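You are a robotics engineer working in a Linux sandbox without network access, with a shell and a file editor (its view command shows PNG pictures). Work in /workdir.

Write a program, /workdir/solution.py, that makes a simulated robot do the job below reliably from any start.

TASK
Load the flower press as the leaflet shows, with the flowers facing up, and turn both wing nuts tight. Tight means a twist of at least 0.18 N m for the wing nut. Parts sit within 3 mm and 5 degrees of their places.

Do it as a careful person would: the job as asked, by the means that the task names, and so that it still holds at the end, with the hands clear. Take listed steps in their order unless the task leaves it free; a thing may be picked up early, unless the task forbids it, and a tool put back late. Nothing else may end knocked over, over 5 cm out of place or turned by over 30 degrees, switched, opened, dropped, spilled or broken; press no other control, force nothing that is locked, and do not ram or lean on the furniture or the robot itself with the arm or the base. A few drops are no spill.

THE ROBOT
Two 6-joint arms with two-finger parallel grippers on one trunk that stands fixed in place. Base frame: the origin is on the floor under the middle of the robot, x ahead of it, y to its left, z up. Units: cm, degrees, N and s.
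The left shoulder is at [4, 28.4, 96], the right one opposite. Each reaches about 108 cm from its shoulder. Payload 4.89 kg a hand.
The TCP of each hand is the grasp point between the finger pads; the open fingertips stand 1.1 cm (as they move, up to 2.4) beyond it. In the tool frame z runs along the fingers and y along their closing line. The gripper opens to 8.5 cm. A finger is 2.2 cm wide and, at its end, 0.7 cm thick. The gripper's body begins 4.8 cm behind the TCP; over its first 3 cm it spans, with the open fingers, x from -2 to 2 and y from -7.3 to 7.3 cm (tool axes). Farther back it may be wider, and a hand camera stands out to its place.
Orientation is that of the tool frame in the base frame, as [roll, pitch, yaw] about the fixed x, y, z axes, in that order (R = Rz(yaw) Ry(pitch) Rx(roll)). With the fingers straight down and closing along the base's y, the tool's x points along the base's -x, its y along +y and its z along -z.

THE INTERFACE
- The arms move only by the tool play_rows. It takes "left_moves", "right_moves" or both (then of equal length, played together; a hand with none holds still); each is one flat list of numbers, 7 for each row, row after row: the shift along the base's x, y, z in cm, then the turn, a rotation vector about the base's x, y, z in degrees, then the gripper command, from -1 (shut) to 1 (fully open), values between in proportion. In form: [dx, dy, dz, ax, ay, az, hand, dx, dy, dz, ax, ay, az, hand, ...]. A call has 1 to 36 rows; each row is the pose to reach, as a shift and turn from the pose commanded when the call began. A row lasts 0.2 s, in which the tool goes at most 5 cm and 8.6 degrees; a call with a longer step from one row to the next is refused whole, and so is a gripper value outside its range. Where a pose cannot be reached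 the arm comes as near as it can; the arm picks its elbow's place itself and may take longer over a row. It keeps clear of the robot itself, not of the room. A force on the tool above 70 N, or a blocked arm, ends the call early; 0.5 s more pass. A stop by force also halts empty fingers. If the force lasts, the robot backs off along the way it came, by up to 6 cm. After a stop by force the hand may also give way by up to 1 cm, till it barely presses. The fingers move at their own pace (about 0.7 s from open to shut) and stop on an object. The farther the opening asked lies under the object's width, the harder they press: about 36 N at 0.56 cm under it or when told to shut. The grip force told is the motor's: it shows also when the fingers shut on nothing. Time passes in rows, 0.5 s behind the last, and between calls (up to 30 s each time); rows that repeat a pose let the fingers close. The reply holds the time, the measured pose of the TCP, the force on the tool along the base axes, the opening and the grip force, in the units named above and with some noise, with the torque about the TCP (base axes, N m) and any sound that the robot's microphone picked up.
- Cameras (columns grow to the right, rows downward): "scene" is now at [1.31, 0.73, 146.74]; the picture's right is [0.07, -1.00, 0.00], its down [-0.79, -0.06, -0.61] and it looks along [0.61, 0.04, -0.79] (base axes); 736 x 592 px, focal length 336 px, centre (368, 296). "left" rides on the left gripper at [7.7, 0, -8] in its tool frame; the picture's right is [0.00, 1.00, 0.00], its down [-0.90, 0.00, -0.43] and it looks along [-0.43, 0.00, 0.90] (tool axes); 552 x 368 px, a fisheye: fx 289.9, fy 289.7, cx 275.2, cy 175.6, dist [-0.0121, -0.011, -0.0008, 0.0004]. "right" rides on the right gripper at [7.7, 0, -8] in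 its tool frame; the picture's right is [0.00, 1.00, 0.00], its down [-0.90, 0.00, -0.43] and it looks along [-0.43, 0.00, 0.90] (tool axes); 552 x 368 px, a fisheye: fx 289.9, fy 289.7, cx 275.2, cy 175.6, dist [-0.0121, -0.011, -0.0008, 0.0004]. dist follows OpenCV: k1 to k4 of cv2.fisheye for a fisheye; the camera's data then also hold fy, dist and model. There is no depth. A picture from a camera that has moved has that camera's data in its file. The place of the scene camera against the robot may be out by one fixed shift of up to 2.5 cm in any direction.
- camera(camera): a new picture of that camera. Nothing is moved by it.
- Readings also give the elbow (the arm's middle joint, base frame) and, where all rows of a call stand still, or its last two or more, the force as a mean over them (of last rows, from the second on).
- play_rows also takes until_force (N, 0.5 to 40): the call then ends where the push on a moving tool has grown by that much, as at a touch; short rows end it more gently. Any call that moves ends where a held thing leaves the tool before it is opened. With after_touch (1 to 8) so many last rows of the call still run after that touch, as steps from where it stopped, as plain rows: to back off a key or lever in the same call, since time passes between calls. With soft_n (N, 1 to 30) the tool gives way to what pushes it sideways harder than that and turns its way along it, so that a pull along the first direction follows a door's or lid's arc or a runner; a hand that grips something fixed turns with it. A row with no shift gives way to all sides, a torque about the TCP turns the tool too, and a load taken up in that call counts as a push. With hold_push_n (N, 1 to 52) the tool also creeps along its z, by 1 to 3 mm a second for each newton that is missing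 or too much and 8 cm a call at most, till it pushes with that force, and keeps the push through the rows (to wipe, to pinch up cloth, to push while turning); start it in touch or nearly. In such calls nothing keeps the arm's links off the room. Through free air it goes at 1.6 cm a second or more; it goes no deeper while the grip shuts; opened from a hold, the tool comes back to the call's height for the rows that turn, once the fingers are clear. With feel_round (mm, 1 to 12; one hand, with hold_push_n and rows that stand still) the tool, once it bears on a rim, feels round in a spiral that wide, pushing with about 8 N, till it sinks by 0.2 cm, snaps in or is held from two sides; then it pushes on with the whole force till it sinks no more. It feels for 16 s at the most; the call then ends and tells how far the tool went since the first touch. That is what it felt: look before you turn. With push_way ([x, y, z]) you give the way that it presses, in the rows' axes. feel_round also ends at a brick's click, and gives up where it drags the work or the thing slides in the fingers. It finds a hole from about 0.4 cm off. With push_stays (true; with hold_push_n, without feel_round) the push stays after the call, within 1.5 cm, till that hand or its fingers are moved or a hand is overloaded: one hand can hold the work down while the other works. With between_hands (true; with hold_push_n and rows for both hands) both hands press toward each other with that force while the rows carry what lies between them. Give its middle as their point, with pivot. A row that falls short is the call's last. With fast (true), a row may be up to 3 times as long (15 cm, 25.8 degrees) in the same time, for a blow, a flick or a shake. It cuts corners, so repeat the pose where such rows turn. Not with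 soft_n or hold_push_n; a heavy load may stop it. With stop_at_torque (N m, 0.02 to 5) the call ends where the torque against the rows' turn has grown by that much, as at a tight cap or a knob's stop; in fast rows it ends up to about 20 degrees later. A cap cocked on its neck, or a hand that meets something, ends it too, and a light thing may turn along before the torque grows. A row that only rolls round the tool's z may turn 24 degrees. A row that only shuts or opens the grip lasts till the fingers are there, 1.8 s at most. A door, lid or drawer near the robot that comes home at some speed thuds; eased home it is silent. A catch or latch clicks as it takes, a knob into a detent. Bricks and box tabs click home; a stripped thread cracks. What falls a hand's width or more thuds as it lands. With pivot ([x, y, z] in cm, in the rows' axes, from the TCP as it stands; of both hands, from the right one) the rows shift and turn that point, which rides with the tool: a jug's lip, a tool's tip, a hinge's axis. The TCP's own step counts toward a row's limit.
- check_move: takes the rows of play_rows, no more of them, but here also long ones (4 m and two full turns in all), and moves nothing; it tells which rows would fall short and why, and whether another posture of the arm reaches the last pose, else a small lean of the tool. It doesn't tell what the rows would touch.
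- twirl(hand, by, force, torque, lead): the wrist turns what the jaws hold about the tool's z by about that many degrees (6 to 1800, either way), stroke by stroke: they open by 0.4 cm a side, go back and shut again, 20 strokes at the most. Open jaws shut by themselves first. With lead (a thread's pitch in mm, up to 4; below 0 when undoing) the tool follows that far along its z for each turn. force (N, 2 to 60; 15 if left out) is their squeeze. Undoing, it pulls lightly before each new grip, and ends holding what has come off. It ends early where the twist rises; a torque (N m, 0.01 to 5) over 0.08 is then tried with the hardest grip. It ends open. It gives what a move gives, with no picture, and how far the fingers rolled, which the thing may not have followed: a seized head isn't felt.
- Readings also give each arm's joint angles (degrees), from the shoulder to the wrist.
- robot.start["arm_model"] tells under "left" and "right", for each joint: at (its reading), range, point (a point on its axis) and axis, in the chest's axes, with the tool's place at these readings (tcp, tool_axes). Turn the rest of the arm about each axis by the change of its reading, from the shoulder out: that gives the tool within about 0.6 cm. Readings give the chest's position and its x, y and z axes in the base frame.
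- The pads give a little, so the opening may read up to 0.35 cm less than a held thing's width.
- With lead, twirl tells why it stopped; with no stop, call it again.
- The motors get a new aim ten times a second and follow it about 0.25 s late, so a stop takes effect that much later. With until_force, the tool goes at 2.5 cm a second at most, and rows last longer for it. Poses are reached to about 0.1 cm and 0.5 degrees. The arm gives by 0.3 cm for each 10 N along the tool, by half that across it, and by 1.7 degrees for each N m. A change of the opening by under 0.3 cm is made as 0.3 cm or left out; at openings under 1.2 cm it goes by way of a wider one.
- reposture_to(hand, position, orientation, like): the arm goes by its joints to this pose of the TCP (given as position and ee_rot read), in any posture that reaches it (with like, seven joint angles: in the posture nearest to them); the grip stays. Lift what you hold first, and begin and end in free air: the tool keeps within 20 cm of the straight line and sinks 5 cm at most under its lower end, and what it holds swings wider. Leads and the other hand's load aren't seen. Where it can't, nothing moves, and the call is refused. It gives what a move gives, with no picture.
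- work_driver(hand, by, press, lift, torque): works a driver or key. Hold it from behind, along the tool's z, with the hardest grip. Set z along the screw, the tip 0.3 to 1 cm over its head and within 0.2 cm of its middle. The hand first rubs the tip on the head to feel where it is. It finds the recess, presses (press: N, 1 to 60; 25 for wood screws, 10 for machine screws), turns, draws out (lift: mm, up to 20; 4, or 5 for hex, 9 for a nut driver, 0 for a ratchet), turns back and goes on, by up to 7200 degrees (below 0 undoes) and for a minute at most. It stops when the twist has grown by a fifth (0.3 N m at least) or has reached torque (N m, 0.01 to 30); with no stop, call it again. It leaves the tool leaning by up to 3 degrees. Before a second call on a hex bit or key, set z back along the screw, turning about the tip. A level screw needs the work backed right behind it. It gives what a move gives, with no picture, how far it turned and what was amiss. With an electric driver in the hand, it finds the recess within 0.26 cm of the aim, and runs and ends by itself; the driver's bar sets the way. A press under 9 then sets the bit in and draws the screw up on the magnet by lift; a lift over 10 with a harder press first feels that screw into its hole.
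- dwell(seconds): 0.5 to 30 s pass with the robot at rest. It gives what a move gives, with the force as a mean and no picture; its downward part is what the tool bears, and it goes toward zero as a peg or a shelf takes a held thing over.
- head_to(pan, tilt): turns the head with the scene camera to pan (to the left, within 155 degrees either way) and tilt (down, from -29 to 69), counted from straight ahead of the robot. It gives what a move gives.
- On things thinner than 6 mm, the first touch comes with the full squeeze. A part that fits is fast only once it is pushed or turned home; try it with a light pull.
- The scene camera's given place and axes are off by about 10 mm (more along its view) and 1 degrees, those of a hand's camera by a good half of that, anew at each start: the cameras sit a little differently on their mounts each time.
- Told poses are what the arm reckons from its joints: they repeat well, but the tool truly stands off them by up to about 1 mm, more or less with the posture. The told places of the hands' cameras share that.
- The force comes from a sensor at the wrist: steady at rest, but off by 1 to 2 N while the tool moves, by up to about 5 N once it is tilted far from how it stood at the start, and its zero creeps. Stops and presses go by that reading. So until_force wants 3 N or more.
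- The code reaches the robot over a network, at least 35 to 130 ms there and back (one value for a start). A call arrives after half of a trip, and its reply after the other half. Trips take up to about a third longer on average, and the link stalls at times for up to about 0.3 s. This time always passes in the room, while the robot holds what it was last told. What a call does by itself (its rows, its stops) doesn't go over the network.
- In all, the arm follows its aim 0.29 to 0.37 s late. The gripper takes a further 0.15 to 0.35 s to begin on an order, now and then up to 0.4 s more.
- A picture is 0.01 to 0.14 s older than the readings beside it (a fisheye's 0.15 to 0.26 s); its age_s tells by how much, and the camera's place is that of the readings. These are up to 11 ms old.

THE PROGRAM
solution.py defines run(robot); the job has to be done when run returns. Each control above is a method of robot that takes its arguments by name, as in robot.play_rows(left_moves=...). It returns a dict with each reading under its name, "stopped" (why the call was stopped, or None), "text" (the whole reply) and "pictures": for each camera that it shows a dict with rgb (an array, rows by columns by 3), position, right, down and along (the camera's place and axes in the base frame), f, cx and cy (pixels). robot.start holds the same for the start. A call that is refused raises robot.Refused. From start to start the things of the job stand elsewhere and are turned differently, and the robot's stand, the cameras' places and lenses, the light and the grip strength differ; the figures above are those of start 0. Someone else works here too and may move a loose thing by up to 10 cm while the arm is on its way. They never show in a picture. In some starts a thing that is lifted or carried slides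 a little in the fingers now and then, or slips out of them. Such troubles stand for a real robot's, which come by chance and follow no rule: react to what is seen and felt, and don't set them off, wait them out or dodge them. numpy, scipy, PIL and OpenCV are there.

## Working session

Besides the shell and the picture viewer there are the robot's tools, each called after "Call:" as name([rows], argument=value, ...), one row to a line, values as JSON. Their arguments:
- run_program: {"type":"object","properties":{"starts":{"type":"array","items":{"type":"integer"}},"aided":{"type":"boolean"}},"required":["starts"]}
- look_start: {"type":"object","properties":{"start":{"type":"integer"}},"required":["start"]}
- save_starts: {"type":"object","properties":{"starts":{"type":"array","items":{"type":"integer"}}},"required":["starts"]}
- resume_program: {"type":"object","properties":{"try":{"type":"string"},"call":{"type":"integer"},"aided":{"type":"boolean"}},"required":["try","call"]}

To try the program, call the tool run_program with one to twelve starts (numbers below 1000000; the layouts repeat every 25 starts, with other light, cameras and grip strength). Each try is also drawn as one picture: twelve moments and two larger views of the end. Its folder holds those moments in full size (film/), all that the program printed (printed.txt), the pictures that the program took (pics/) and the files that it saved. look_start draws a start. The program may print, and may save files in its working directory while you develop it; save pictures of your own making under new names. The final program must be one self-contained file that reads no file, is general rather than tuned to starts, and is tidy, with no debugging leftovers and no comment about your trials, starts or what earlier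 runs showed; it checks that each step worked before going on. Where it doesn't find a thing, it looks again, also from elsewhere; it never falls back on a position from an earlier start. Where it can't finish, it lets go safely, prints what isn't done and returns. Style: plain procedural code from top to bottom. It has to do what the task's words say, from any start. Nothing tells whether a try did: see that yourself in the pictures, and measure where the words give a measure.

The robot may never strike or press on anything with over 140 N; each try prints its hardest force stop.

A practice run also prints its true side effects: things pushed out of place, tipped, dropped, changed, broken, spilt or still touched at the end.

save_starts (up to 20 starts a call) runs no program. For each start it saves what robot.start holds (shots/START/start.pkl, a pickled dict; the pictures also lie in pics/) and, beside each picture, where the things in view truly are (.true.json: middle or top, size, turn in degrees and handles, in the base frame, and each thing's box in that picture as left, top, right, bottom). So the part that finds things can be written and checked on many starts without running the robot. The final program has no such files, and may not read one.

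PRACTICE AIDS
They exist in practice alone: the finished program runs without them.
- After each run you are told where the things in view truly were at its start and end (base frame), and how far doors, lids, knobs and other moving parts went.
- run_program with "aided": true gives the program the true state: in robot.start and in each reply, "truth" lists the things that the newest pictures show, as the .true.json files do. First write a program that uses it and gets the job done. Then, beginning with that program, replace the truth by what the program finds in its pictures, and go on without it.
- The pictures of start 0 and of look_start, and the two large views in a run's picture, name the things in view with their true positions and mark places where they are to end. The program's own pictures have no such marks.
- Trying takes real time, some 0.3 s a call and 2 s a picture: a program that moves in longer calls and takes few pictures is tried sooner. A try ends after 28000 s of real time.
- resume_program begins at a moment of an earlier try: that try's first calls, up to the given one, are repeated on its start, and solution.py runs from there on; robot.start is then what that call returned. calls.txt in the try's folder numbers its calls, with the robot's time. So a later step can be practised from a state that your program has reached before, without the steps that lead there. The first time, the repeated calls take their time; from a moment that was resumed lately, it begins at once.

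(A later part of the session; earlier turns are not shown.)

Call:
run_program(starts=[224,225,226,227,228,229,230,231,232,233,234,235], aided=true)

```text
start 224: the program ran to its end; ended at 669 s after 280 calls; force stops 0; side effects: none; picture: runs/041_start224/film.png
truly, at the start (base frame, cm): press base middle [68.2, 14.1, 78.2], turned -51.0 degrees; pink flower blotter middle [47.0, 23.6, 76.2], turned -45.0 degrees; plain blotter middle [52.9, 29.6, 76.2], turned -45.0 degrees; blue flower blotter middle [90.4, -7.9, 76.2], turned -45.0 degrees; plain blotter middle [41.0, 17.7, 76.2], turned -45.0 degrees; yellow flower blotter middle [58.8, 35.5, 76.3], turned -45.0 degrees; plain blotter middle [96.3, -2.0, 76.3], turned -45.0 degrees; press plate middle [84.4, -13.9, 76.6], turned -45.0 degrees; washer middle [76.0, -16.6, 75.9], turned -45.0 degrees; washer middle [81.7, -22.3, 75.9], turned -45.0 degrees; wing nut middle [61.0, 8.8, 75.7], turned -92.0 degrees; wing nut middle [63.5, 1.5, 75.7], turned 3.0 degrees; flower pressing board middle [68.6, 7.8, 75.1], turned -45.0 degrees; grey silicone mat middle [76.4, 12.4, 74.1], turned -135.0 degrees; stencil wallet middle [81.0, 53.4, 90.7], turned -135.0 degrees; flower press leaflet middle [95.1, 23.0, 87.4], turned -45.0 degrees
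truly, at the end (base frame, cm): press base middle [69.3, 15.3, 78.2], turned -56.0 degrees; pink flower blotter middle [47.0, 23.6, 76.2], turned -45.0 degrees; plain blotter middle [52.9, 29.6, 76.2], turned -45.0 degrees; blue flower blotter middle [90.4, -7.9, 76.2], turned -45.0 degrees; plain blotter middle [41.0, 17.7, 76.2], turned -45.0 degrees; yellow flower blotter middle [58.8, 35.5, 76.3], turned -45.0 degrees; plain blotter middle [96.3, -2.0, 76.3], turned -45.0 degrees; press plate middle [84.7, -14.0, 76.6], turned -45.0 degrees; washer middle [63.7, 13.3, 75.1], turned -132.0 degrees; washer middle [57.1, 13.0, 75.1], turned -44.0 degrees; wing nut middle [61.0, 8.6, 75.7], turned -92.0 degrees; wing nut middle [63.3, 1.5, 75.7], turned 3.0 degrees; flower pressing board middle [68.6, 7.8, 75.1], turned -45.0 degrees; cling film box middle [71.3, 63.5, 93.2], turned -135.0 degrees; grey silicone mat middle [76.4, 12.4, 74.1], turned -135.0 degrees; transfer tape roll middle [73.8, 75.6, 90.7], turned -135.0 degrees

start 225: the program ran to its end; ended at 1437 s after 501 calls; force stops 0; side effects: none; picture: runs/041_start225/film.png
truly, at the start (base frame, cm): press base middle [68.2, 9.6, 78.2], turned -107.0 degrees; pink flower blotter middle [43.4, 20.1, 76.2], turned -45.0 degrees; plain blotter middle [49.3, 26.0, 76.2], turned -45.0 degrees; blue flower blotter middle [86.8, -11.4, 76.2], turned -45.0 degrees; plain blotter middle [37.5, 14.1, 76.2], turned -45.0 degrees; yellow flower blotter middle [55.3, 32.0, 76.3], turned -45.0 degrees; plain blotter middle [92.8, -5.5, 76.3], turned -45.0 degrees; press plate middle [80.9, -17.4, 76.6], turned -45.0 degrees; washer middle [72.5, -20.1, 75.9], turned -45.0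 degrees; washer middle [78.1, -25.8, 75.9], turned -45.0 degrees; wing nut middle [56.2, 2.5, 75.9], turned -45.0 degrees; wing nut middle [63.3, -4.6, 75.9], turned -45.0 degrees; flower press leaflet middle [91.5, 19.4, 87.4], turned -45.0 degrees; grey silicone mat middle [72.9, 8.9, 74.1], turned -135.0 degrees; flower pressing board middle [65.1, 4.3, 75.1], turned -45.0 degrees; stencil wallet middle [77.4, 49.9, 90.7], turned -135.0 degrees
truly, at the end (base frame, cm): press base middle [68.2, 9.6, 78.2], turned -107.0 degrees; pink flower blotter middle [62.2, -1.4, 77.1], turned 123.0 degrees; plain blotter middle [49.7, 26.3, 76.2], turned -49.0 degrees; blue flower blotter middle [86.8, -11.4, 76.2], turned -45.0 degrees; plain blotter middle [37.5, 14.1, 76.2], turned -45.0 degrees; yellow flower blotter middle [55.3, 32.0, 76.3], turned -45.0 degrees; plain blotter middle [92.8, -5.5, 76.3], turned -45.0 degrees; press plate middle [80.9, -17.4, 76.6], turned -45.0 degrees; washer middle [72.5, -20.1, 75.9], turned -45.0 degrees; washer middle [78.1, -25.8, 75.9], turned -45.0 degrees; wing nut middle [56.3, 2.5, 75.9], turned -54.0 degrees; cling film box middle [67.8, 60.0, 93.2], turned -135.0 degrees; flower press leaflet middle [91.5, 19.4, 87.4], turned -45.0 degrees; grey silicone mat middle [72.9, 8.9, 74.1], turned -135.0 degrees; flower pressing board middle [65.1, 4.2, 75.1], turned -45.0 degrees; large blue mat middle [109.1, -12.9, 74.0], turned -138.0 degrees

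start 226: the program ran to its end; ended at 1166 s after 433 calls; force stops 0; side effects: none; picture: runs/041_start226/film.png
truly, at the start (base frame, cm): press base middle [67.7, 16.6, 78.2], turned -121.0 degrees; pink flower blotter middle [47.0, 23.6, 76.2], turned -45.0 degrees; plain blotter middle [52.9, 29.6, 76.2], turned -45.0 degrees; blue flower blotter middle [90.4, -7.9, 76.2], turned -45.0 degrees; plain blotter middle [41.0, 17.7, 76.2], turned -45.0 degrees; yellow flower blotter middle [58.8, 35.5, 76.3], turned -45.0 degrees; plain blotter middle [96.3, -2.0, 76.3], turned -45.0 degrees; press plate middle [84.4, -13.9, 76.6], turned -45.0 degrees; washer middle [76.0, -16.6, 75.9], turned -45.0 degrees; washer middle [81.7, -22.3, 75.9], turned -45.0 degrees; wing nut middle [74.4, 3.6, 75.8], turned -13.0 degrees; wing nut middle [70.8, 6.0, 75.8], turned -157.0 degrees; flower pressing board middle [68.6, 7.8, 75.1], turned -45.0 degrees; grey silicone mat middle [76.4, 12.4, 74.1], turned -135.0 degrees; flower press leaflet middle [95.1, 23.0, 87.4], turned -45.0 degrees
truly, at the end (base frame, cm): press base middle [67.7, 16.6, 78.2], turned -121.0 degrees; pink flower blotter middle [47.0, 23.6, 76.2], turned -45.0 degrees; plain blotter middle [52.9, 29.5, 76.2], turned -45.0 degrees; blue flower blotter middle [90.4, -7.9, 76.2], turned -45.0 degrees; plain blotter middle [41.0, 17.7, 76.2], turned -45.0 degrees; yellow flower blotter middle [58.8, 35.5, 76.3], turned -45.0 degrees; plain blotter middle [96.3, -2.0, 76.3], turned -45.0 degrees; press plate middle [84.4, -13.9, 76.6], turned -45.0 degrees; washer middle [76.0, -16.6, 75.9], turned -45.0 degrees; washer middle [81.7, -22.3, 75.9], turned -45.0 degrees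; wing nut middle [68.8, 9.0, 76.0], turned -112.0 degrees; wing nut middle [56.3, 4.8, 75.9], turned -15.0 degrees; flower pressing board middle [68.6, 7.8, 75.1], turned -45.0 degrees; grey silicone mat middle [76.4, 12.4, 74.1], turned -135.0 degrees; flower press leaflet middle [95.1, 23.0, 87.4], turned -45.0 degrees; olive craft mat middle [89.3, 38.7, 74.0], turned -135.0 degrees

start 227: the program ran to its end; ended at 1023 s after 388 calls; force stops 0; side effects: none; picture: runs/041_start227/film.png
truly, at the start (base frame, cm): press base middle [79.2, 0.8, 78.2], turned -159.0 degrees; pink flower blotter middle [47.0, 16.5, 76.2], turned -45.0 degrees; plain blotter middle [52.9, 22.5, 76.2], turned -45.0 degrees; blue flower blotter middle [90.4, -15.0, 76.2], turned -45.0 degrees; plain blotter middle [41.0, 10.6, 76.2], turned -45.0 degrees; yellow flower blotter middle [58.8, 28.4, 76.3], turned -45.0 degrees; plain blotter middle [96.3, -9.1, 76.3], turned -45.0 degrees; press plate middle [84.4, -20.9, 76.6], turned -45.0 degrees; washer middle [76.0, -23.7, 75.9], turned -45.0 degrees; washer middle [81.7, -29.3, 75.9], turned -45.0 degrees; wing nut middle [62.2, 5.1, 75.8], turned -31.0 degrees; wing nut middle [64.8, -5.3, 75.7], turned -60.0 degrees; flower pressing board middle [68.6, 0.7, 75.1], turned -45.0 degrees; grey silicone mat middle [76.4, 5.4, 74.1], turned -135.0 degrees; stencil wallet middle [81.0, 46.3, 90.7], turned -135.0 degrees; cling film box middle [71.3, 56.5, 93.2], turned -135.0 degrees
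truly, at the end (base frame, cm): press base middle [79.2, 0.8, 78.2], turned -159.0 degrees; pink flower blotter middle [69.5, -4.3, 76.5], turned -69.0 degrees; plain blotter middle [52.9, 22.5, 76.2], turned -45.0 degrees; blue flower blotter middle [90.4, -15.0, 76.2], turned -45.0 degrees; plain blotter middle [41.0, 10.6, 76.2], turned -45.0 degrees; yellow flower blotter middle [58.8, 28.4, 76.3], turned -45.0 degrees; plain blotter middle [96.3, -9.1, 76.3], turned -45.0 degrees; press plate middle [84.4, -20.9, 76.6], turned -45.0 degrees; washer middle [76.0, -23.7, 75.9], turned -45.0 degrees; washer middle [81.7, -29.3, 75.9], turned -45.0 degrees; wing nut middle [62.0, 5.2, 75.7], turned -31.0 degrees; wing nut middle [64.0, -4.9, 75.7], turned -116.0 degrees; flower pressing board middle [68.6, 0.7, 75.1], turned -45.0 degrees; grey silicone mat middle [76.4, 5.4, 74.1], turned -135.0 degrees; flower press leaflet middle [95.1, 15.9, 87.4], turned -45.0 degrees; olive craft mat middle [89.3, 31.6, 74.0], turned -135.0 degrees

start 228: the program ran to its end; ended at 966 s after 393 calls; force stops 0; side effects: none; picture: runs/041_start228/film.png
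truly, at the start (base frame, cm): press base middle [69.1, 2.8, 78.2], turned -113.0 degrees; pink flower blotter middle [46.9, 9.5, 76.2], turned -45.0 degrees; plain blotter middle [52.9, 15.4, 76.2], turned -45.0 degrees; blue flower blotter middle [90.4, -22.0, 76.2], turned -45.0 degrees; plain blotter middle [41.0, 3.5, 76.2], turned -45.0 degrees; yellow flower blotter middle [58.8, 21.4, 76.3], turned -45.0 degrees; plain blotter middle [96.3, -16.1, 76.3], turned -45.0 degrees; press plate middle [84.4, -28.0, 76.6], turned -45.0 degrees; washer middle [76.0, -30.7, 75.9], turned -45.0 degrees; washer middle [81.7, -36.4, 75.9], turned -45.0 degrees; wing nut middle [75.1, -7.4, 75.8], turned 75.0 degrees; wing nut middle [72.6, -14.6, 75.8], turned 91.0 degrees; stencil wallet middle [81.0, 39.3, 90.7], turned -135.0 degrees; baking paper roll middle [75.7, 46.7, 88.8], turned -135.0 degrees; cling film box middle [71.3, 49.4, 93.2], turned -135.0 degrees; grey silicone mat middle [76.4, -1.7, 74.1], turned -135.0 degrees
truly, at the end (base frame, cm): press base middle [69.1, 2.8, 78.2], turned -113.0 degrees; pink flower blotter middle [46.9, 9.5, 76.2], turned -45.0 degrees; plain blotter middle [52.9, 15.4, 76.2], turned -45.0 degrees; blue flower blotter middle [90.4, -22.0, 76.2], turned -45.0 degrees; plain blotter middle [41.0, 3.5, 76.2], turned -45.0 degrees; yellow flower blotter middle [58.8, 21.4, 76.3], turned -45.0 degrees; plain blotter middle [96.3, -16.1, 76.3], turned -45.0 degrees; press plate middle [84.4, -28.0, 76.6], turned -45.0 degrees; washer middle [76.0, -30.7, 75.9], turned -45.0 degrees; wing nut middle [75.1, -7.7, 75.7], turned 75.0 degrees; wing nut middle [74.3, -10.9, 76.0], turned 69.0 degrees; flower pressing board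 middle [68.6, -6.4, 75.1], turned -45.0 degrees; grey silicone mat middle [76.4, -1.7, 74.1], turned -135.0 degrees; flower press leaflet middle [95.1, 8.8, 87.4], turned -45.0 degrees; olive craft mat middle [89.3, 24.6, 74.0], turned -135.0 degrees; cling film box middle [71.3, 49.4, 93.2], turned -135.0 degrees

start 229: the program ran to its end; ended at 800 s after 319 calls; force stops 0; side effects: none; picture: runs/041_start229/film.png
truly, at the start (base frame, cm): press base middle [68.6, 14.8, 78.2], turned -45.0 degrees; pink flower blotter middle [43.4, 27.2, 76.2], turned -45.0 degrees; plain blotter middle [49.4, 33.1, 76.2], turned -45.0 degrees; blue flower blotter middle [86.8, -4.4, 76.2], turned -45.0 degrees; plain blotter middle [37.5, 21.2, 76.2], turned -45.0 degrees; yellow flower blotter middle [55.3, 39.0, 76.3], turned -45.0 degrees; plain blotter middle [92.8, 1.6, 76.3], turned -45.0 degrees; press plate middle [80.9, -10.3, 76.6], turned -45.0 degrees; washer middle [72.5, -13.1, 75.9], turned -45.0 degrees; washer middle [78.1, -18.7, 75.9], turned -45.0 degrees; wing nut middle [67.7, 0.3, 75.7], turned 180.0 degrees; wing nut middle [63.1, 10.7, 75.8], turned -48.0 degrees; flower pressing board middle [65.1, 11.3, 75.1], turned -45.0 degrees; grey silicone mat middle [72.9, 16.0, 74.1], turned -135.0 degrees; flower press leaflet middle [91.6, 26.5, 87.4], turned -45.0 degrees; stencil wallet middle [77.5, 57.0, 90.7], turned -135.0 degrees
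truly, at the end (base frame, cm): press base middle [70.6, 14.1, 78.2], turned -46.0 degrees; pink flower blotter middle [61.5, 22.4, 76.2], turned 44.0 degrees; plain blotter middle [49.4, 33.1, 76.2], turned -45.0 degrees; blue flower blotter middle [86.8, -4.4, 76.2], turned -45.0 degrees; plain blotter middle [37.5, 21.2, 76.2], turned -45.0 degrees; yellow flower blotter middle [55.3, 39.0, 76.3], turned -45.0 degrees; plain blotter middle [92.8, 1.6, 76.3], turned -45.0 degrees; press plate middle [80.9, -10.3, 76.6], turned -45.0 degrees; washer middle [72.5, -13.1, 75.9], turned -45.0 degrees; washer middle [78.1, -18.7, 75.9], turned -45.0 degrees; wing nut middle [67.6, 0.7, 75.6], turned -173.0 degrees; wing nut middle [63.3, 10.6, 75.7], turned -47.0 degrees; flower pressing board middle [65.1, 11.3, 75.1], turned -45.0 degrees; grey silicone mat middle [72.9, 16.0, 74.1], turned -135.0 degrees; flower press leaflet middle [91.6, 26.5, 87.4], turned -45.0 degrees; stencil wallet middle [77.5, 57.0, 90.7], turned -135.0 degrees

start 230: the program ran to its end; ended at 851 s after 278 calls; force stops 0; side effects: none; picture: runs/041_start230/film.png
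truly, at the start (base frame, cm): press base middle [67.7, 27.8, 78.2], turned -55.0 degrees; pink flower blotter middle [43.4, 34.2, 76.2], turned -45.0 degrees; plain blotter middle [49.3, 40.2, 76.2], turned -45.0 degrees; blue flower blotter middle [86.8, 2.7, 76.2], turned -45.0 degrees; plain blotter middle [37.5, 28.3, 76.2], turned -45.0 degrees; yellow flower blotter middle [55.3, 46.1, 76.3], turned -45.0 degrees; plain blotter middle [92.8, 8.6, 76.3], turned -45.0 degrees; press plate middle [80.9, -3.2, 76.6], turned -45.0 degrees; washer middle [72.5, -6.0, 75.9], turned -45.0 degrees; washer middle [78.1, -11.7, 75.9], turned -45.0 degrees; wing nut middle [54.0, 18.5, 75.7], turned 19.0 degrees; wing nut middle [63.5, 15.9, 75.8], turned -171.0 degrees; grey silicone mat middle [72.9, 23.1, 74.1], turned -135.0 degrees; flower press leaflet middle [91.5, 33.6, 87.4], turned -45.0 degrees; flower pressing board middle [65.0, 18.4, 75.1], turned -45.0 degrees; stencil wallet middle [77.4, 64.0, 90.7], turned -135.0 degrees
truly, at the end (base frame, cm): press base middle [67.7, 27.8, 78.2], turned -55.0 degrees; pink flower blotter middle [77.1, 21.1, 76.7], turned 81.0 degrees; plain blotter middle [49.3, 40.2, 76.2], turned -45.0 degrees; blue flower blotter middle [86.8, 2.7, 76.2], turned -45.0 degrees; plain blotter middle [37.5, 28.3, 76.2], turned -45.0 degrees; yellow flower blotter middle [55.3, 46.1, 76.3], turned -45.0 degrees; plain blotter middle [92.8, 8.6, 76.3], turned -45.0 degrees; press plate middle [80.9, -3.2, 76.6], turned -45.0 degrees; washer middle [72.5, -6.0, 75.9], turned -45.0 degrees; washer middle [78.1, -11.7, 75.9], turned -45.0 degrees; wing nut middle [53.8, 18.4, 75.7], turned 19.0 degrees; wing nut middle [63.3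, 15.7, 75.7], turned -172.0 degrees; grey silicone mat middle [72.9, 23.1, 74.1], turned -135.0 degrees; flower pressing board middle [65.0, 18.4, 75.1], turned -45.0 degrees; flower press leaflet middle [91.5, 33.6, 87.4], turned -45.0 degrees; olive craft mat middle [85.7, 49.3, 74.0], turned -135.0 degrees

start 231: the program ran to its end; ended at 1521 s after 610 calls; force stops 0; side effects: none; picture: runs/041_start231/film.png
truly, at the start (base frame, cm): press base middle [76.7, 13.7, 78.2], turned 151.0 degrees; pink flower blotter middle [46.9, 23.6, 76.2], turned -45.0 degrees; plain blotter middle [52.9, 29.6, 76.2], turned -45.0 degrees; blue flower blotter middle [90.4, -7.9, 76.2], turned -45.0 degrees; plain blotter middle [41.0, 17.7, 76.2], turned -45.0 degrees; yellow flower blotter middle [58.8, 35.5, 76.3], turned -45.0 degrees; plain blotter middle [96.3, -2.0, 76.3], turned -45.0 degrees; press plate middle [84.4, -13.8, 76.6], turned -45.0 degrees; washer middle [76.0, -16.6, 75.9], turned -45.0 degrees; washer middle [81.7, -22.3, 75.9], turned -45.0 degrees; wing nut middle [63.4, 3.7, 75.7], turned 74.0 degrees; wing nut middle [62.4, 8.9, 75.8], turned -68.0 degrees; flower pressing board middle [68.6, 7.8, 75.1], turned -45.0 degrees; grey silicone mat middle [76.4, 12.5, 74.1], turned -135.0 degrees; stencil wallet middle [81.0, 53.4, 90.7], turned -135.0 degrees; flower press leaflet middle [95.1, 23.0, 87.4], turned -45.0 degrees
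truly, at the end (base frame, cm): press base middle [76.9, 13.6, 78.2], turned 150.0 degrees; pink flower blotter middle [47.0, 23.6, 76.2], turned -45.0 degrees; plain blotter middle [52.9, 29.6, 76.2], turned -45.0 degrees; blue flower blotter middle [90.4, -7.9, 76.2], turned -45.0 degrees; plain blotter middle [41.0, 17.7, 76.2], turned -45.0 degrees; yellow flower blotter middle [58.8, 35.5, 76.3], turned -45.0 degrees; plain blotter middle [96.3, -2.0, 76.3], turned -45.0 degrees; press plate middle [84.4, -13.9, 76.6], turned -45.0 degrees; washer middle [76.0, -16.6, 75.9], turned -45.0 degrees; washer middle [81.7, -22.3, 75.9], turned -45.0 degrees; wing nut middle [67.1, 8.9, 76.0], turned -138.0 degrees; wing nut middle [63.5, 0.7, 75.9], turned 96.0 degrees; flower pressing board middle [68.6, 7.8, 75.1], turned -45.0 degrees; grey silicone mat middle [76.4, 12.5, 74.1], turned -135.0 degrees; flower press leaflet middle [95.1, 23.0, 87.4], turned -45.0 degrees; olive craft mat middle [89.3, 38.7, 74.0], turned -135.0 degrees

start 232: the program ran to its end; ended at 1463 s after 594 calls; force stops 0; side effects: none; picture: runs/041_start232/film.png
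truly, at the start (base frame, cm): press base middle [72.6, 15.1, 78.2], turned -56.0 degrees; pink flower blotter middle [43.4, 27.2, 76.2], turned -45.0 degrees; plain blotter middle [49.3, 33.1, 76.2], turned -45.0 degrees; blue flower blotter middle [86.8, -4.4, 76.2], turned -45.0 degrees; plain blotter middle [37.5, 21.2, 76.2], turned -45.0 degrees; yellow flower blotter middle [55.3, 39.0, 76.3], turned -45.0 degrees; plain blotter middle [92.8, 1.6, 76.3], turned -45.0 degrees; press plate middle [80.9, -10.3, 76.6], turned -45.0 degrees; washer middle [72.5, -13.1, 75.9], turned -45.0 degrees; washer middle [78.1, -18.7, 75.9], turned -45.0 degrees; wing nut middle [68.2, 3.3, 75.8], turned -5.0 degrees; wing nut middle [59.7, 6.8, 75.7], turned -30.0 degrees; stencil wallet middle [77.4, 57.0, 90.7], turned -135.0 degrees; cling film box middle [67.8, 67.1, 93.2], turned -135.0 degrees; baking paper roll middle [72.1, 64.4, 88.8], turned -135.0 degrees; grey silicone mat middle [72.9, 16.0, 74.1], turned -135.0 degrees
truly, at the end (base frame, cm): press base middle [72.6, 15.1, 78.2], turned -56.0 degrees; pink flower blotter middle [43.4, 27.2, 76.2], turned -45.0 degrees; plain blotter middle [49.3, 33.1, 76.2], turned -45.0 degrees; blue flower blotter middle [86.8, -4.4, 76.2], turned -45.0 degrees; plain blotter middle [37.5, 21.2, 76.2], turned -45.0 degrees; yellow flower blotter middle [55.3, 39.0, 76.3], turned -45.0 degrees; plain blotter middle [92.8, 1.6, 76.3], turned -45.0 degrees; press plate middle [80.9, -10.3, 76.6], turned -45.0 degrees; washer middle [72.5, -13.1, 75.9], turned -45.0 degrees; washer middle [78.1, -18.7, 75.9], turned -45.0 degrees; wing nut middle [58.7, 0.7, 75.9], turned 2.0 degrees; wing nut middle [63.0, 8.4,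 75.7], turned 2.0 degrees; flower pressing board middle [65.0, 11.3, 75.1], turned -45.0 degrees; grey silicone mat middle [72.9, 16.0, 74.1], turned -135.0 degrees; flower press leaflet middle [91.5, 26.5, 87.4], turned -45.0 degrees; cling film box middle [67.8, 67.1, 93.2], turned -135.0 degrees

start 233: the program ran to its end; ended at 1323 s after 574 calls; force stops 1, the hardest at 70 N; side effects: none; picture: runs/041_start233/film.png
truly, at the start (base frame, cm): press base middle [72.1, 4.2, 78.2], turned -45.0 degrees; pink flower blotter middle [46.9, 16.6, 76.2], turned -45.0 degrees; plain blotter middle [52.9, 22.5, 76.2], turned -45.0 degrees; blue flower blotter middle [90.4, -15.0, 76.2], turned -45.0 degrees; plain blotter middle [41.0, 10.6, 76.2], turned -45.0 degrees; yellow flower blotter middle [58.8, 28.4, 76.3], turned -45.0 degrees; plain blotter middle [96.3, -9.0, 76.3], turned -45.0 degrees; press plate middle [84.4, -20.9, 76.6], turned -45.0 degrees; washer middle [76.0, -23.7, 75.9], turned -45.0 degrees; washer middle [81.7, -29.3, 75.9], turned -45.0 degrees; wing nut middle [66.5, -5.3, 75.7], turned 27.0 degrees; wing nut middle [63.7, 1.2, 75.8], turned -106.0 degrees; flower pressing board middle [68.6, 0.7, 75.1], turned -45.0 degrees; grey silicone mat middle [76.4, 5.4, 74.1], turned -135.0 degrees; stencil wallet middle [81.0, 46.4, 90.7], turned -135.0 degrees; flower press leaflet middle [95.1, 15.9, 87.4], turned -45.0 degrees
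truly, at the end (base frame, cm): press base middle [72.3, 4.1, 78.2], turned -45.0 degrees; pink flower blotter middle [47.0, 16.5, 76.2], turned -45.0 degrees; plain blotter middle [52.9, 22.5, 76.2], turned -45.0 degrees; blue flower blotter middle [90.4, -15.0, 76.2], turned -45.0 degrees; plain blotter middle [41.0, 10.6, 76.2], turned -45.0 degrees; yellow flower blotter middle [58.8, 28.4, 76.3], turned -45.0 degrees; plain blotter middle [96.3, -9.0, 76.3], turned -45.0 degrees; press plate middle [84.4, -20.9, 76.6], turned -45.0 degrees; washer middle [62.3, 9.6, 75.1], turned 77.0 degrees; washer middle [65.1, 12.5, 75.1], turned 0.0 degrees; wing nut middle [66.3, -5.4, 75.7], turned 27.0 degrees; wing nut middle [63.6, 1.0, 75.7], turned -106.0 degrees; flower pressing board middle [68.6, 0.7, 75.1], turned -45.0 degrees; grey silicone mat middle [76.4, 5.4, 74.1], turned -135.0 degrees; flower press leaflet middle [95.1, 15.9, 87.4], turned -45.0 degrees; olive craft mat middle [89.3, 31.7, 74.0], turned -135.0 degrees

start 234: the program ran to its end; ended at 1435 s after 610 calls; force stops 0; side effects: none; picture: runs/041_start234/film.png
truly, at the start (base frame, cm): press base middle [59.7, -27.0, 78.2], turned -32.0 degrees; pink flower blotter middle [49.9, -6.5, 76.2], turned -90.0 degrees; plain blotter middle [58.3, -6.5, 76.2], turned -90.0 degrees; blue flower blotter middle [58.3, -59.5, 76.2], turned -90.0 degrees; plain blotter middle [41.5, -6.5, 76.2], turned -90.0 degrees; yellow flower blotter middle [66.7, -6.5, 76.3], turned -90.0 degrees; plain blotter middle [66.7, -59.5, 76.3], turned -90.0 degrees; press plate middle [49.9, -59.5, 76.6], turned -90.0 degrees; washer middle [42.0, -55.5, 75.9], turned -90.0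 degrees; washer middle [42.0, -63.5, 75.9], turned -90.0 degrees; wing nut middle [45.7, -26.4, 75.7], turned -108.0 degrees; wing nut middle [48.1, -40.5, 75.7], turned -27.0 degrees; flower pressing board middle [54.0, -33.0, 75.1], turned -90.0 degrees; grey silicone mat middle [62.8, -35.3, 74.1], turned 180.0 degrees; flower press leaflet middle [83.5, -41.0, 87.4], turned -90.0 degrees
truly, at the end (base frame, cm): press base middle [59.8, -27.1, 78.2], turned -31.0 degrees; pink flower blotter middle [67.3, -29.8, 79.4], turned -44.0 degrees; plain blotter middle [58.3, -6.5, 76.2], turned -90.0 degrees; blue flower blotter middle [58.3, -59.5, 76.2], turned -90.0 degrees; plain blotter middle [41.5, -6.5, 76.2], turned -90.0 degrees; yellow flower blotter middle [67.0, -6.5, 76.3], turned -93.0 degrees; plain blotter middle [66.7, -59.5, 76.3], turned -90.0 degrees; press plate middle [49.9, -59.5, 76.6], turned -90.0 degrees; washer middle [42.0, -55.5, 75.9], turned -90.0 degrees; washer middle [42.0, -63.5, 75.9], turned -90.0 degrees; wing nut middle [45.5, -26.7, 75.7], turned -106.0 degrees; wing nut middle [47.7, -40.4, 75.7], turned -32.0 degrees; flower press leaflet middle [83.5, -41.0, 87.4], turned -90.0 degrees; grey silicone mat middle [62.8, -35.3, 74.1], turned 180.0 degrees; large blue mat middle [73.0, -76.3, 74.0], turned 177.0 degrees; flower pressing board middle [54.0, -33.0, 75.1], turned -90.0 degrees

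start 235: the program ran to its end; ended at 1150 s after 485 calls; force stops 0; side effects: none; picture: runs/041_start235/film.png
truly, at the start (base frame, cm): press base middle [75.6, 0.7, 78.2], turned -45.0 degrees; pink flower blotter middle [50.5, 13.0, 76.2], turned -45.0 degrees; plain blotter middle [56.4, 19.0, 76.2], turned -45.0 degrees; blue flower blotter middle [93.9, -18.5, 76.2], turned -45.0 degrees; plain blotter middle [44.5, 7.1, 76.2], turned -45.0 degrees; yellow flower blotter middle [62.4, 24.9, 76.3], turned -45.0 degrees; plain blotter middle [99.8, -12.6, 76.3], turned -45.0 degrees; press plate middle [88.0, -24.4, 76.6], turned -45.0 degrees; washer middle [79.6, -27.2, 75.9], turned -45.0 degrees; washer middle [85.2, -32.9, 75.9], turned -45.0 degrees; wing nut middle [66.5, 0.3, 75.8], turned 138.0 degrees; wing nut middle [72.3, -7.3, 75.8], turned 121.0 degrees; flower pressing board middle [72.1, -2.8, 75.1], turned -45.0 degrees; grey silicone mat middle [80.0, 1.9, 74.1], turned -135.0 degrees; stencil wallet middle [84.5, 42.8, 90.7], turned -135.0 degrees
truly, at the end (base frame, cm): press base middle [75.7, 0.7, 78.2], turned -45.0 degrees; pink flower blotter middle [50.5, 13.0, 76.2], turned -45.0 degrees; plain blotter middle [56.4, 19.0, 76.2], turned -45.0 degrees; blue flower blotter middle [93.9, -18.5, 76.2], turned -45.0 degrees; plain blotter middle [44.5, 7.1, 76.2], turned -45.0 degrees; yellow flower blotter middle [62.4, 24.9, 76.3], turned -45.0 degrees; plain blotter middle [99.8, -12.6, 76.3], turned -45.0 degrees; press plate middle [88.0, -24.5, 76.6], turned -45.0 degrees; washer middle [79.6, -27.2, 75.9], turned -45.0 degrees; washer middle [85.2, -32.9, 75.9], turned -45.0 degrees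; wing nut middle [65.9, -10.1, 75.7], turned -1.0 degrees; wing nut middle [66.0, -7.2, 75.9], turned 70.0 degrees; flower pressing board middle [72.1, -2.8, 75.1], turned -45.0 degrees; grey silicone mat middle [80.0, 1.9, 74.1], turned -135.0 degrees; flower press leaflet middle [98.6, 12.4, 87.4], turned -45.0 degrees; cling film box middle [74.8, 52.9, 93.2], turned -135.0 degrees
```

```bash
cd /workdir; for s in 224 225 226 227 228 229 230 231 232 233 234 235; do f=runs/041_start$s/log.txt; echo "== $s $(grep -o 'MODE.*' $f) cycles: $(grep -o 'CYCLE.*' $f | awk '{printf "%s ",$2}') $(grep -o 'END.*' $f) drags $(grep -c drag_clear $f)"; grep -E "Trying" $f | grep -v "on purpose" | cut -c15-80 | sort | uniq -c | awk '{$1=$1};1' | tr '\n' ';' | cut -c1-500; echo; done
```

```text
== 224 MODE w cycles: 1 4 1 1 1 6  END 14 drags 2
2 the fingers did not catch the washer's rim;14 the right camera can't get round it;1 the washer is out of reach;

== 225 MODE c cycles: 1 1 4 1 1 1 1 1 1 2  END 10 drags 1
2 the fingers met something on the way to the pink;10 the pink layer is not in sight;

== 226 MODE n cycles: 4 2 2 3  END 14 drags 14
1 stopped in row 9 (left hand): the held thing left the tool; the co;1 stopped in row 9 (right hand): the held thing left the tool; the c;

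== 227 MODE c cycles: 1 1 1 2 1 7 1 1  END 14 drags 6
1 stopped in row 6 (left hand): the held thing left the tool; the co;2 the fingers did not get hold of the pink;8 the fingers met something on the way to the pink;3 the left arm fell short;

== 228 MODE n cycles: 2  END 14 drags 0
1 the fingers did not get hold of the nut;

== 229 MODE c cycles: 1 1 1 10 1  END 14 drags 5
2 the fingers did not get hold of the pink;10 the fingers met something on the way to the pink;6 the pink is out of reach;

== 230 MODE c cycles: 1 1 1  END 14 drags 0

== 231 MODE n cycles: 3 2 3 1 1 7 4 1 2 3 3 1  END 0 drags 7
2 the fingers did not get hold of the nut;

== 232 MODE n cycles: 6 1 2 1 3 3 1 2 4 2 1  END 1 drags 1
1 stopped in row 14 (right hand): the held thing left the tool; the;1 stopped in row 21 (right hand): the held thing left the tool; the;1 stopped in row 3 (right hand): the held thing left the tool; the c;3 the fingers did not get hold of the nut;

== 233 MODE w cycles: 1 1 1 2 1 1 1 1 4 1 1 7 1 1 1 3  END 9 drags 1
1 stopped in row 3 (left hand): the force on the tool passed its lim;1 stopped in row 3 (left hand): the held thing left the tool; the co;3 the fingers did not catch the washer's rim;5 the washer is out of reach;

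== 234 MODE c cycles: 1 1 1 1 1 1 1 1 1 1 1 1 1 1 1 1 2 1 2 1 1 1 1 1 1 1  END 3 drags 0
3 the pink layer is not in sight;

== 235 MODE n cycles: 2 1 2 2  END 14 drags 0
1 stopped in row 12 (right hand): the held thing left the tool; the;1 stopped in row 19 (right hand): the held thing left the tool; the;2 the fingers did not get hold of the nut;
```

```bash
cd /workdir && ls && wc -l src/* && cat build.sh && cat lg.sh
```

```text
__pycache__
build.sh
cal1.py
cal18.npy
cam0.py
col.py
col0.pkl
col1.pkl
crop.py
dry.py
e1.py
e2.py
e3.py
e4.py
ed.py
exp.py
exp2.py
final.py
geo1.py
geo2.py
kin0.py
leaf.py
lg.sh
lib0.py
lib1.py
lib2.py
m.png
m2.png
m3.png
mleft.png
mont.py
mounts.pkl
mright.png
o1.txt
o2.txt
pics
recal.py
resume.py
runs
shots
show.py
solution.py
src
src_v1
src_v2
src_v3
src_v4
start0
t1.py
t_a.py
t_b.py
t_b2.py
t_b3.py
t_c.py
t_cr.py
t_dry.py
t_dw.py
t_find.py
t_g.py
t_m.py
t_n.py
t_n2.py
t_o.py
t_plan.py
t_s.py
t_sw.py
t_t.py
t_w.py
t_wg.py
t_ws.py
t_ws2.py
t_ws3.py
tab.py
ws3.pkl
x_drop.py
x_feel.py
x_flat.py
x_flat2.py
x_last.py
x_stress.py
  169 src/a_head.py
  271 src/b_arms.py
  281 src/c_vision.py
  115 src/d_small.py
   87 src/dev.py
  193 src/e_survey.py
  230 src/f_grip.py
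  183 src/g_layers.py
  150 src/h_washers.py
  275 src/i_nuts.py
   64 src/z_run.py
 2018 total
#!/bin/bash
# build.sh [final] [extra]
cd /workdir; cat src/[a-z]_*.py > final.py
if [ "$1" = final ]; then cp final.py solution.py; else cat final.py src/dev.py $1 > solution.py; fi
python -m pyflakes final.py 2>/dev/null; python -m py_compile solution.py; wc -l final.py
#!/bin/bash
# lg.sh run start from to : compact log
awk "/$3/{p=1} p{print} /$4/{if(p)exit}" runs/$1_start$2/log.txt | grep -v "fit_base\|recover recovered\|Trying again: stopped\|find_small" | sed 's/; the commanded pose is now the measured one//; s/stopped in row/row/' | cut -c1-${5:-165}
```

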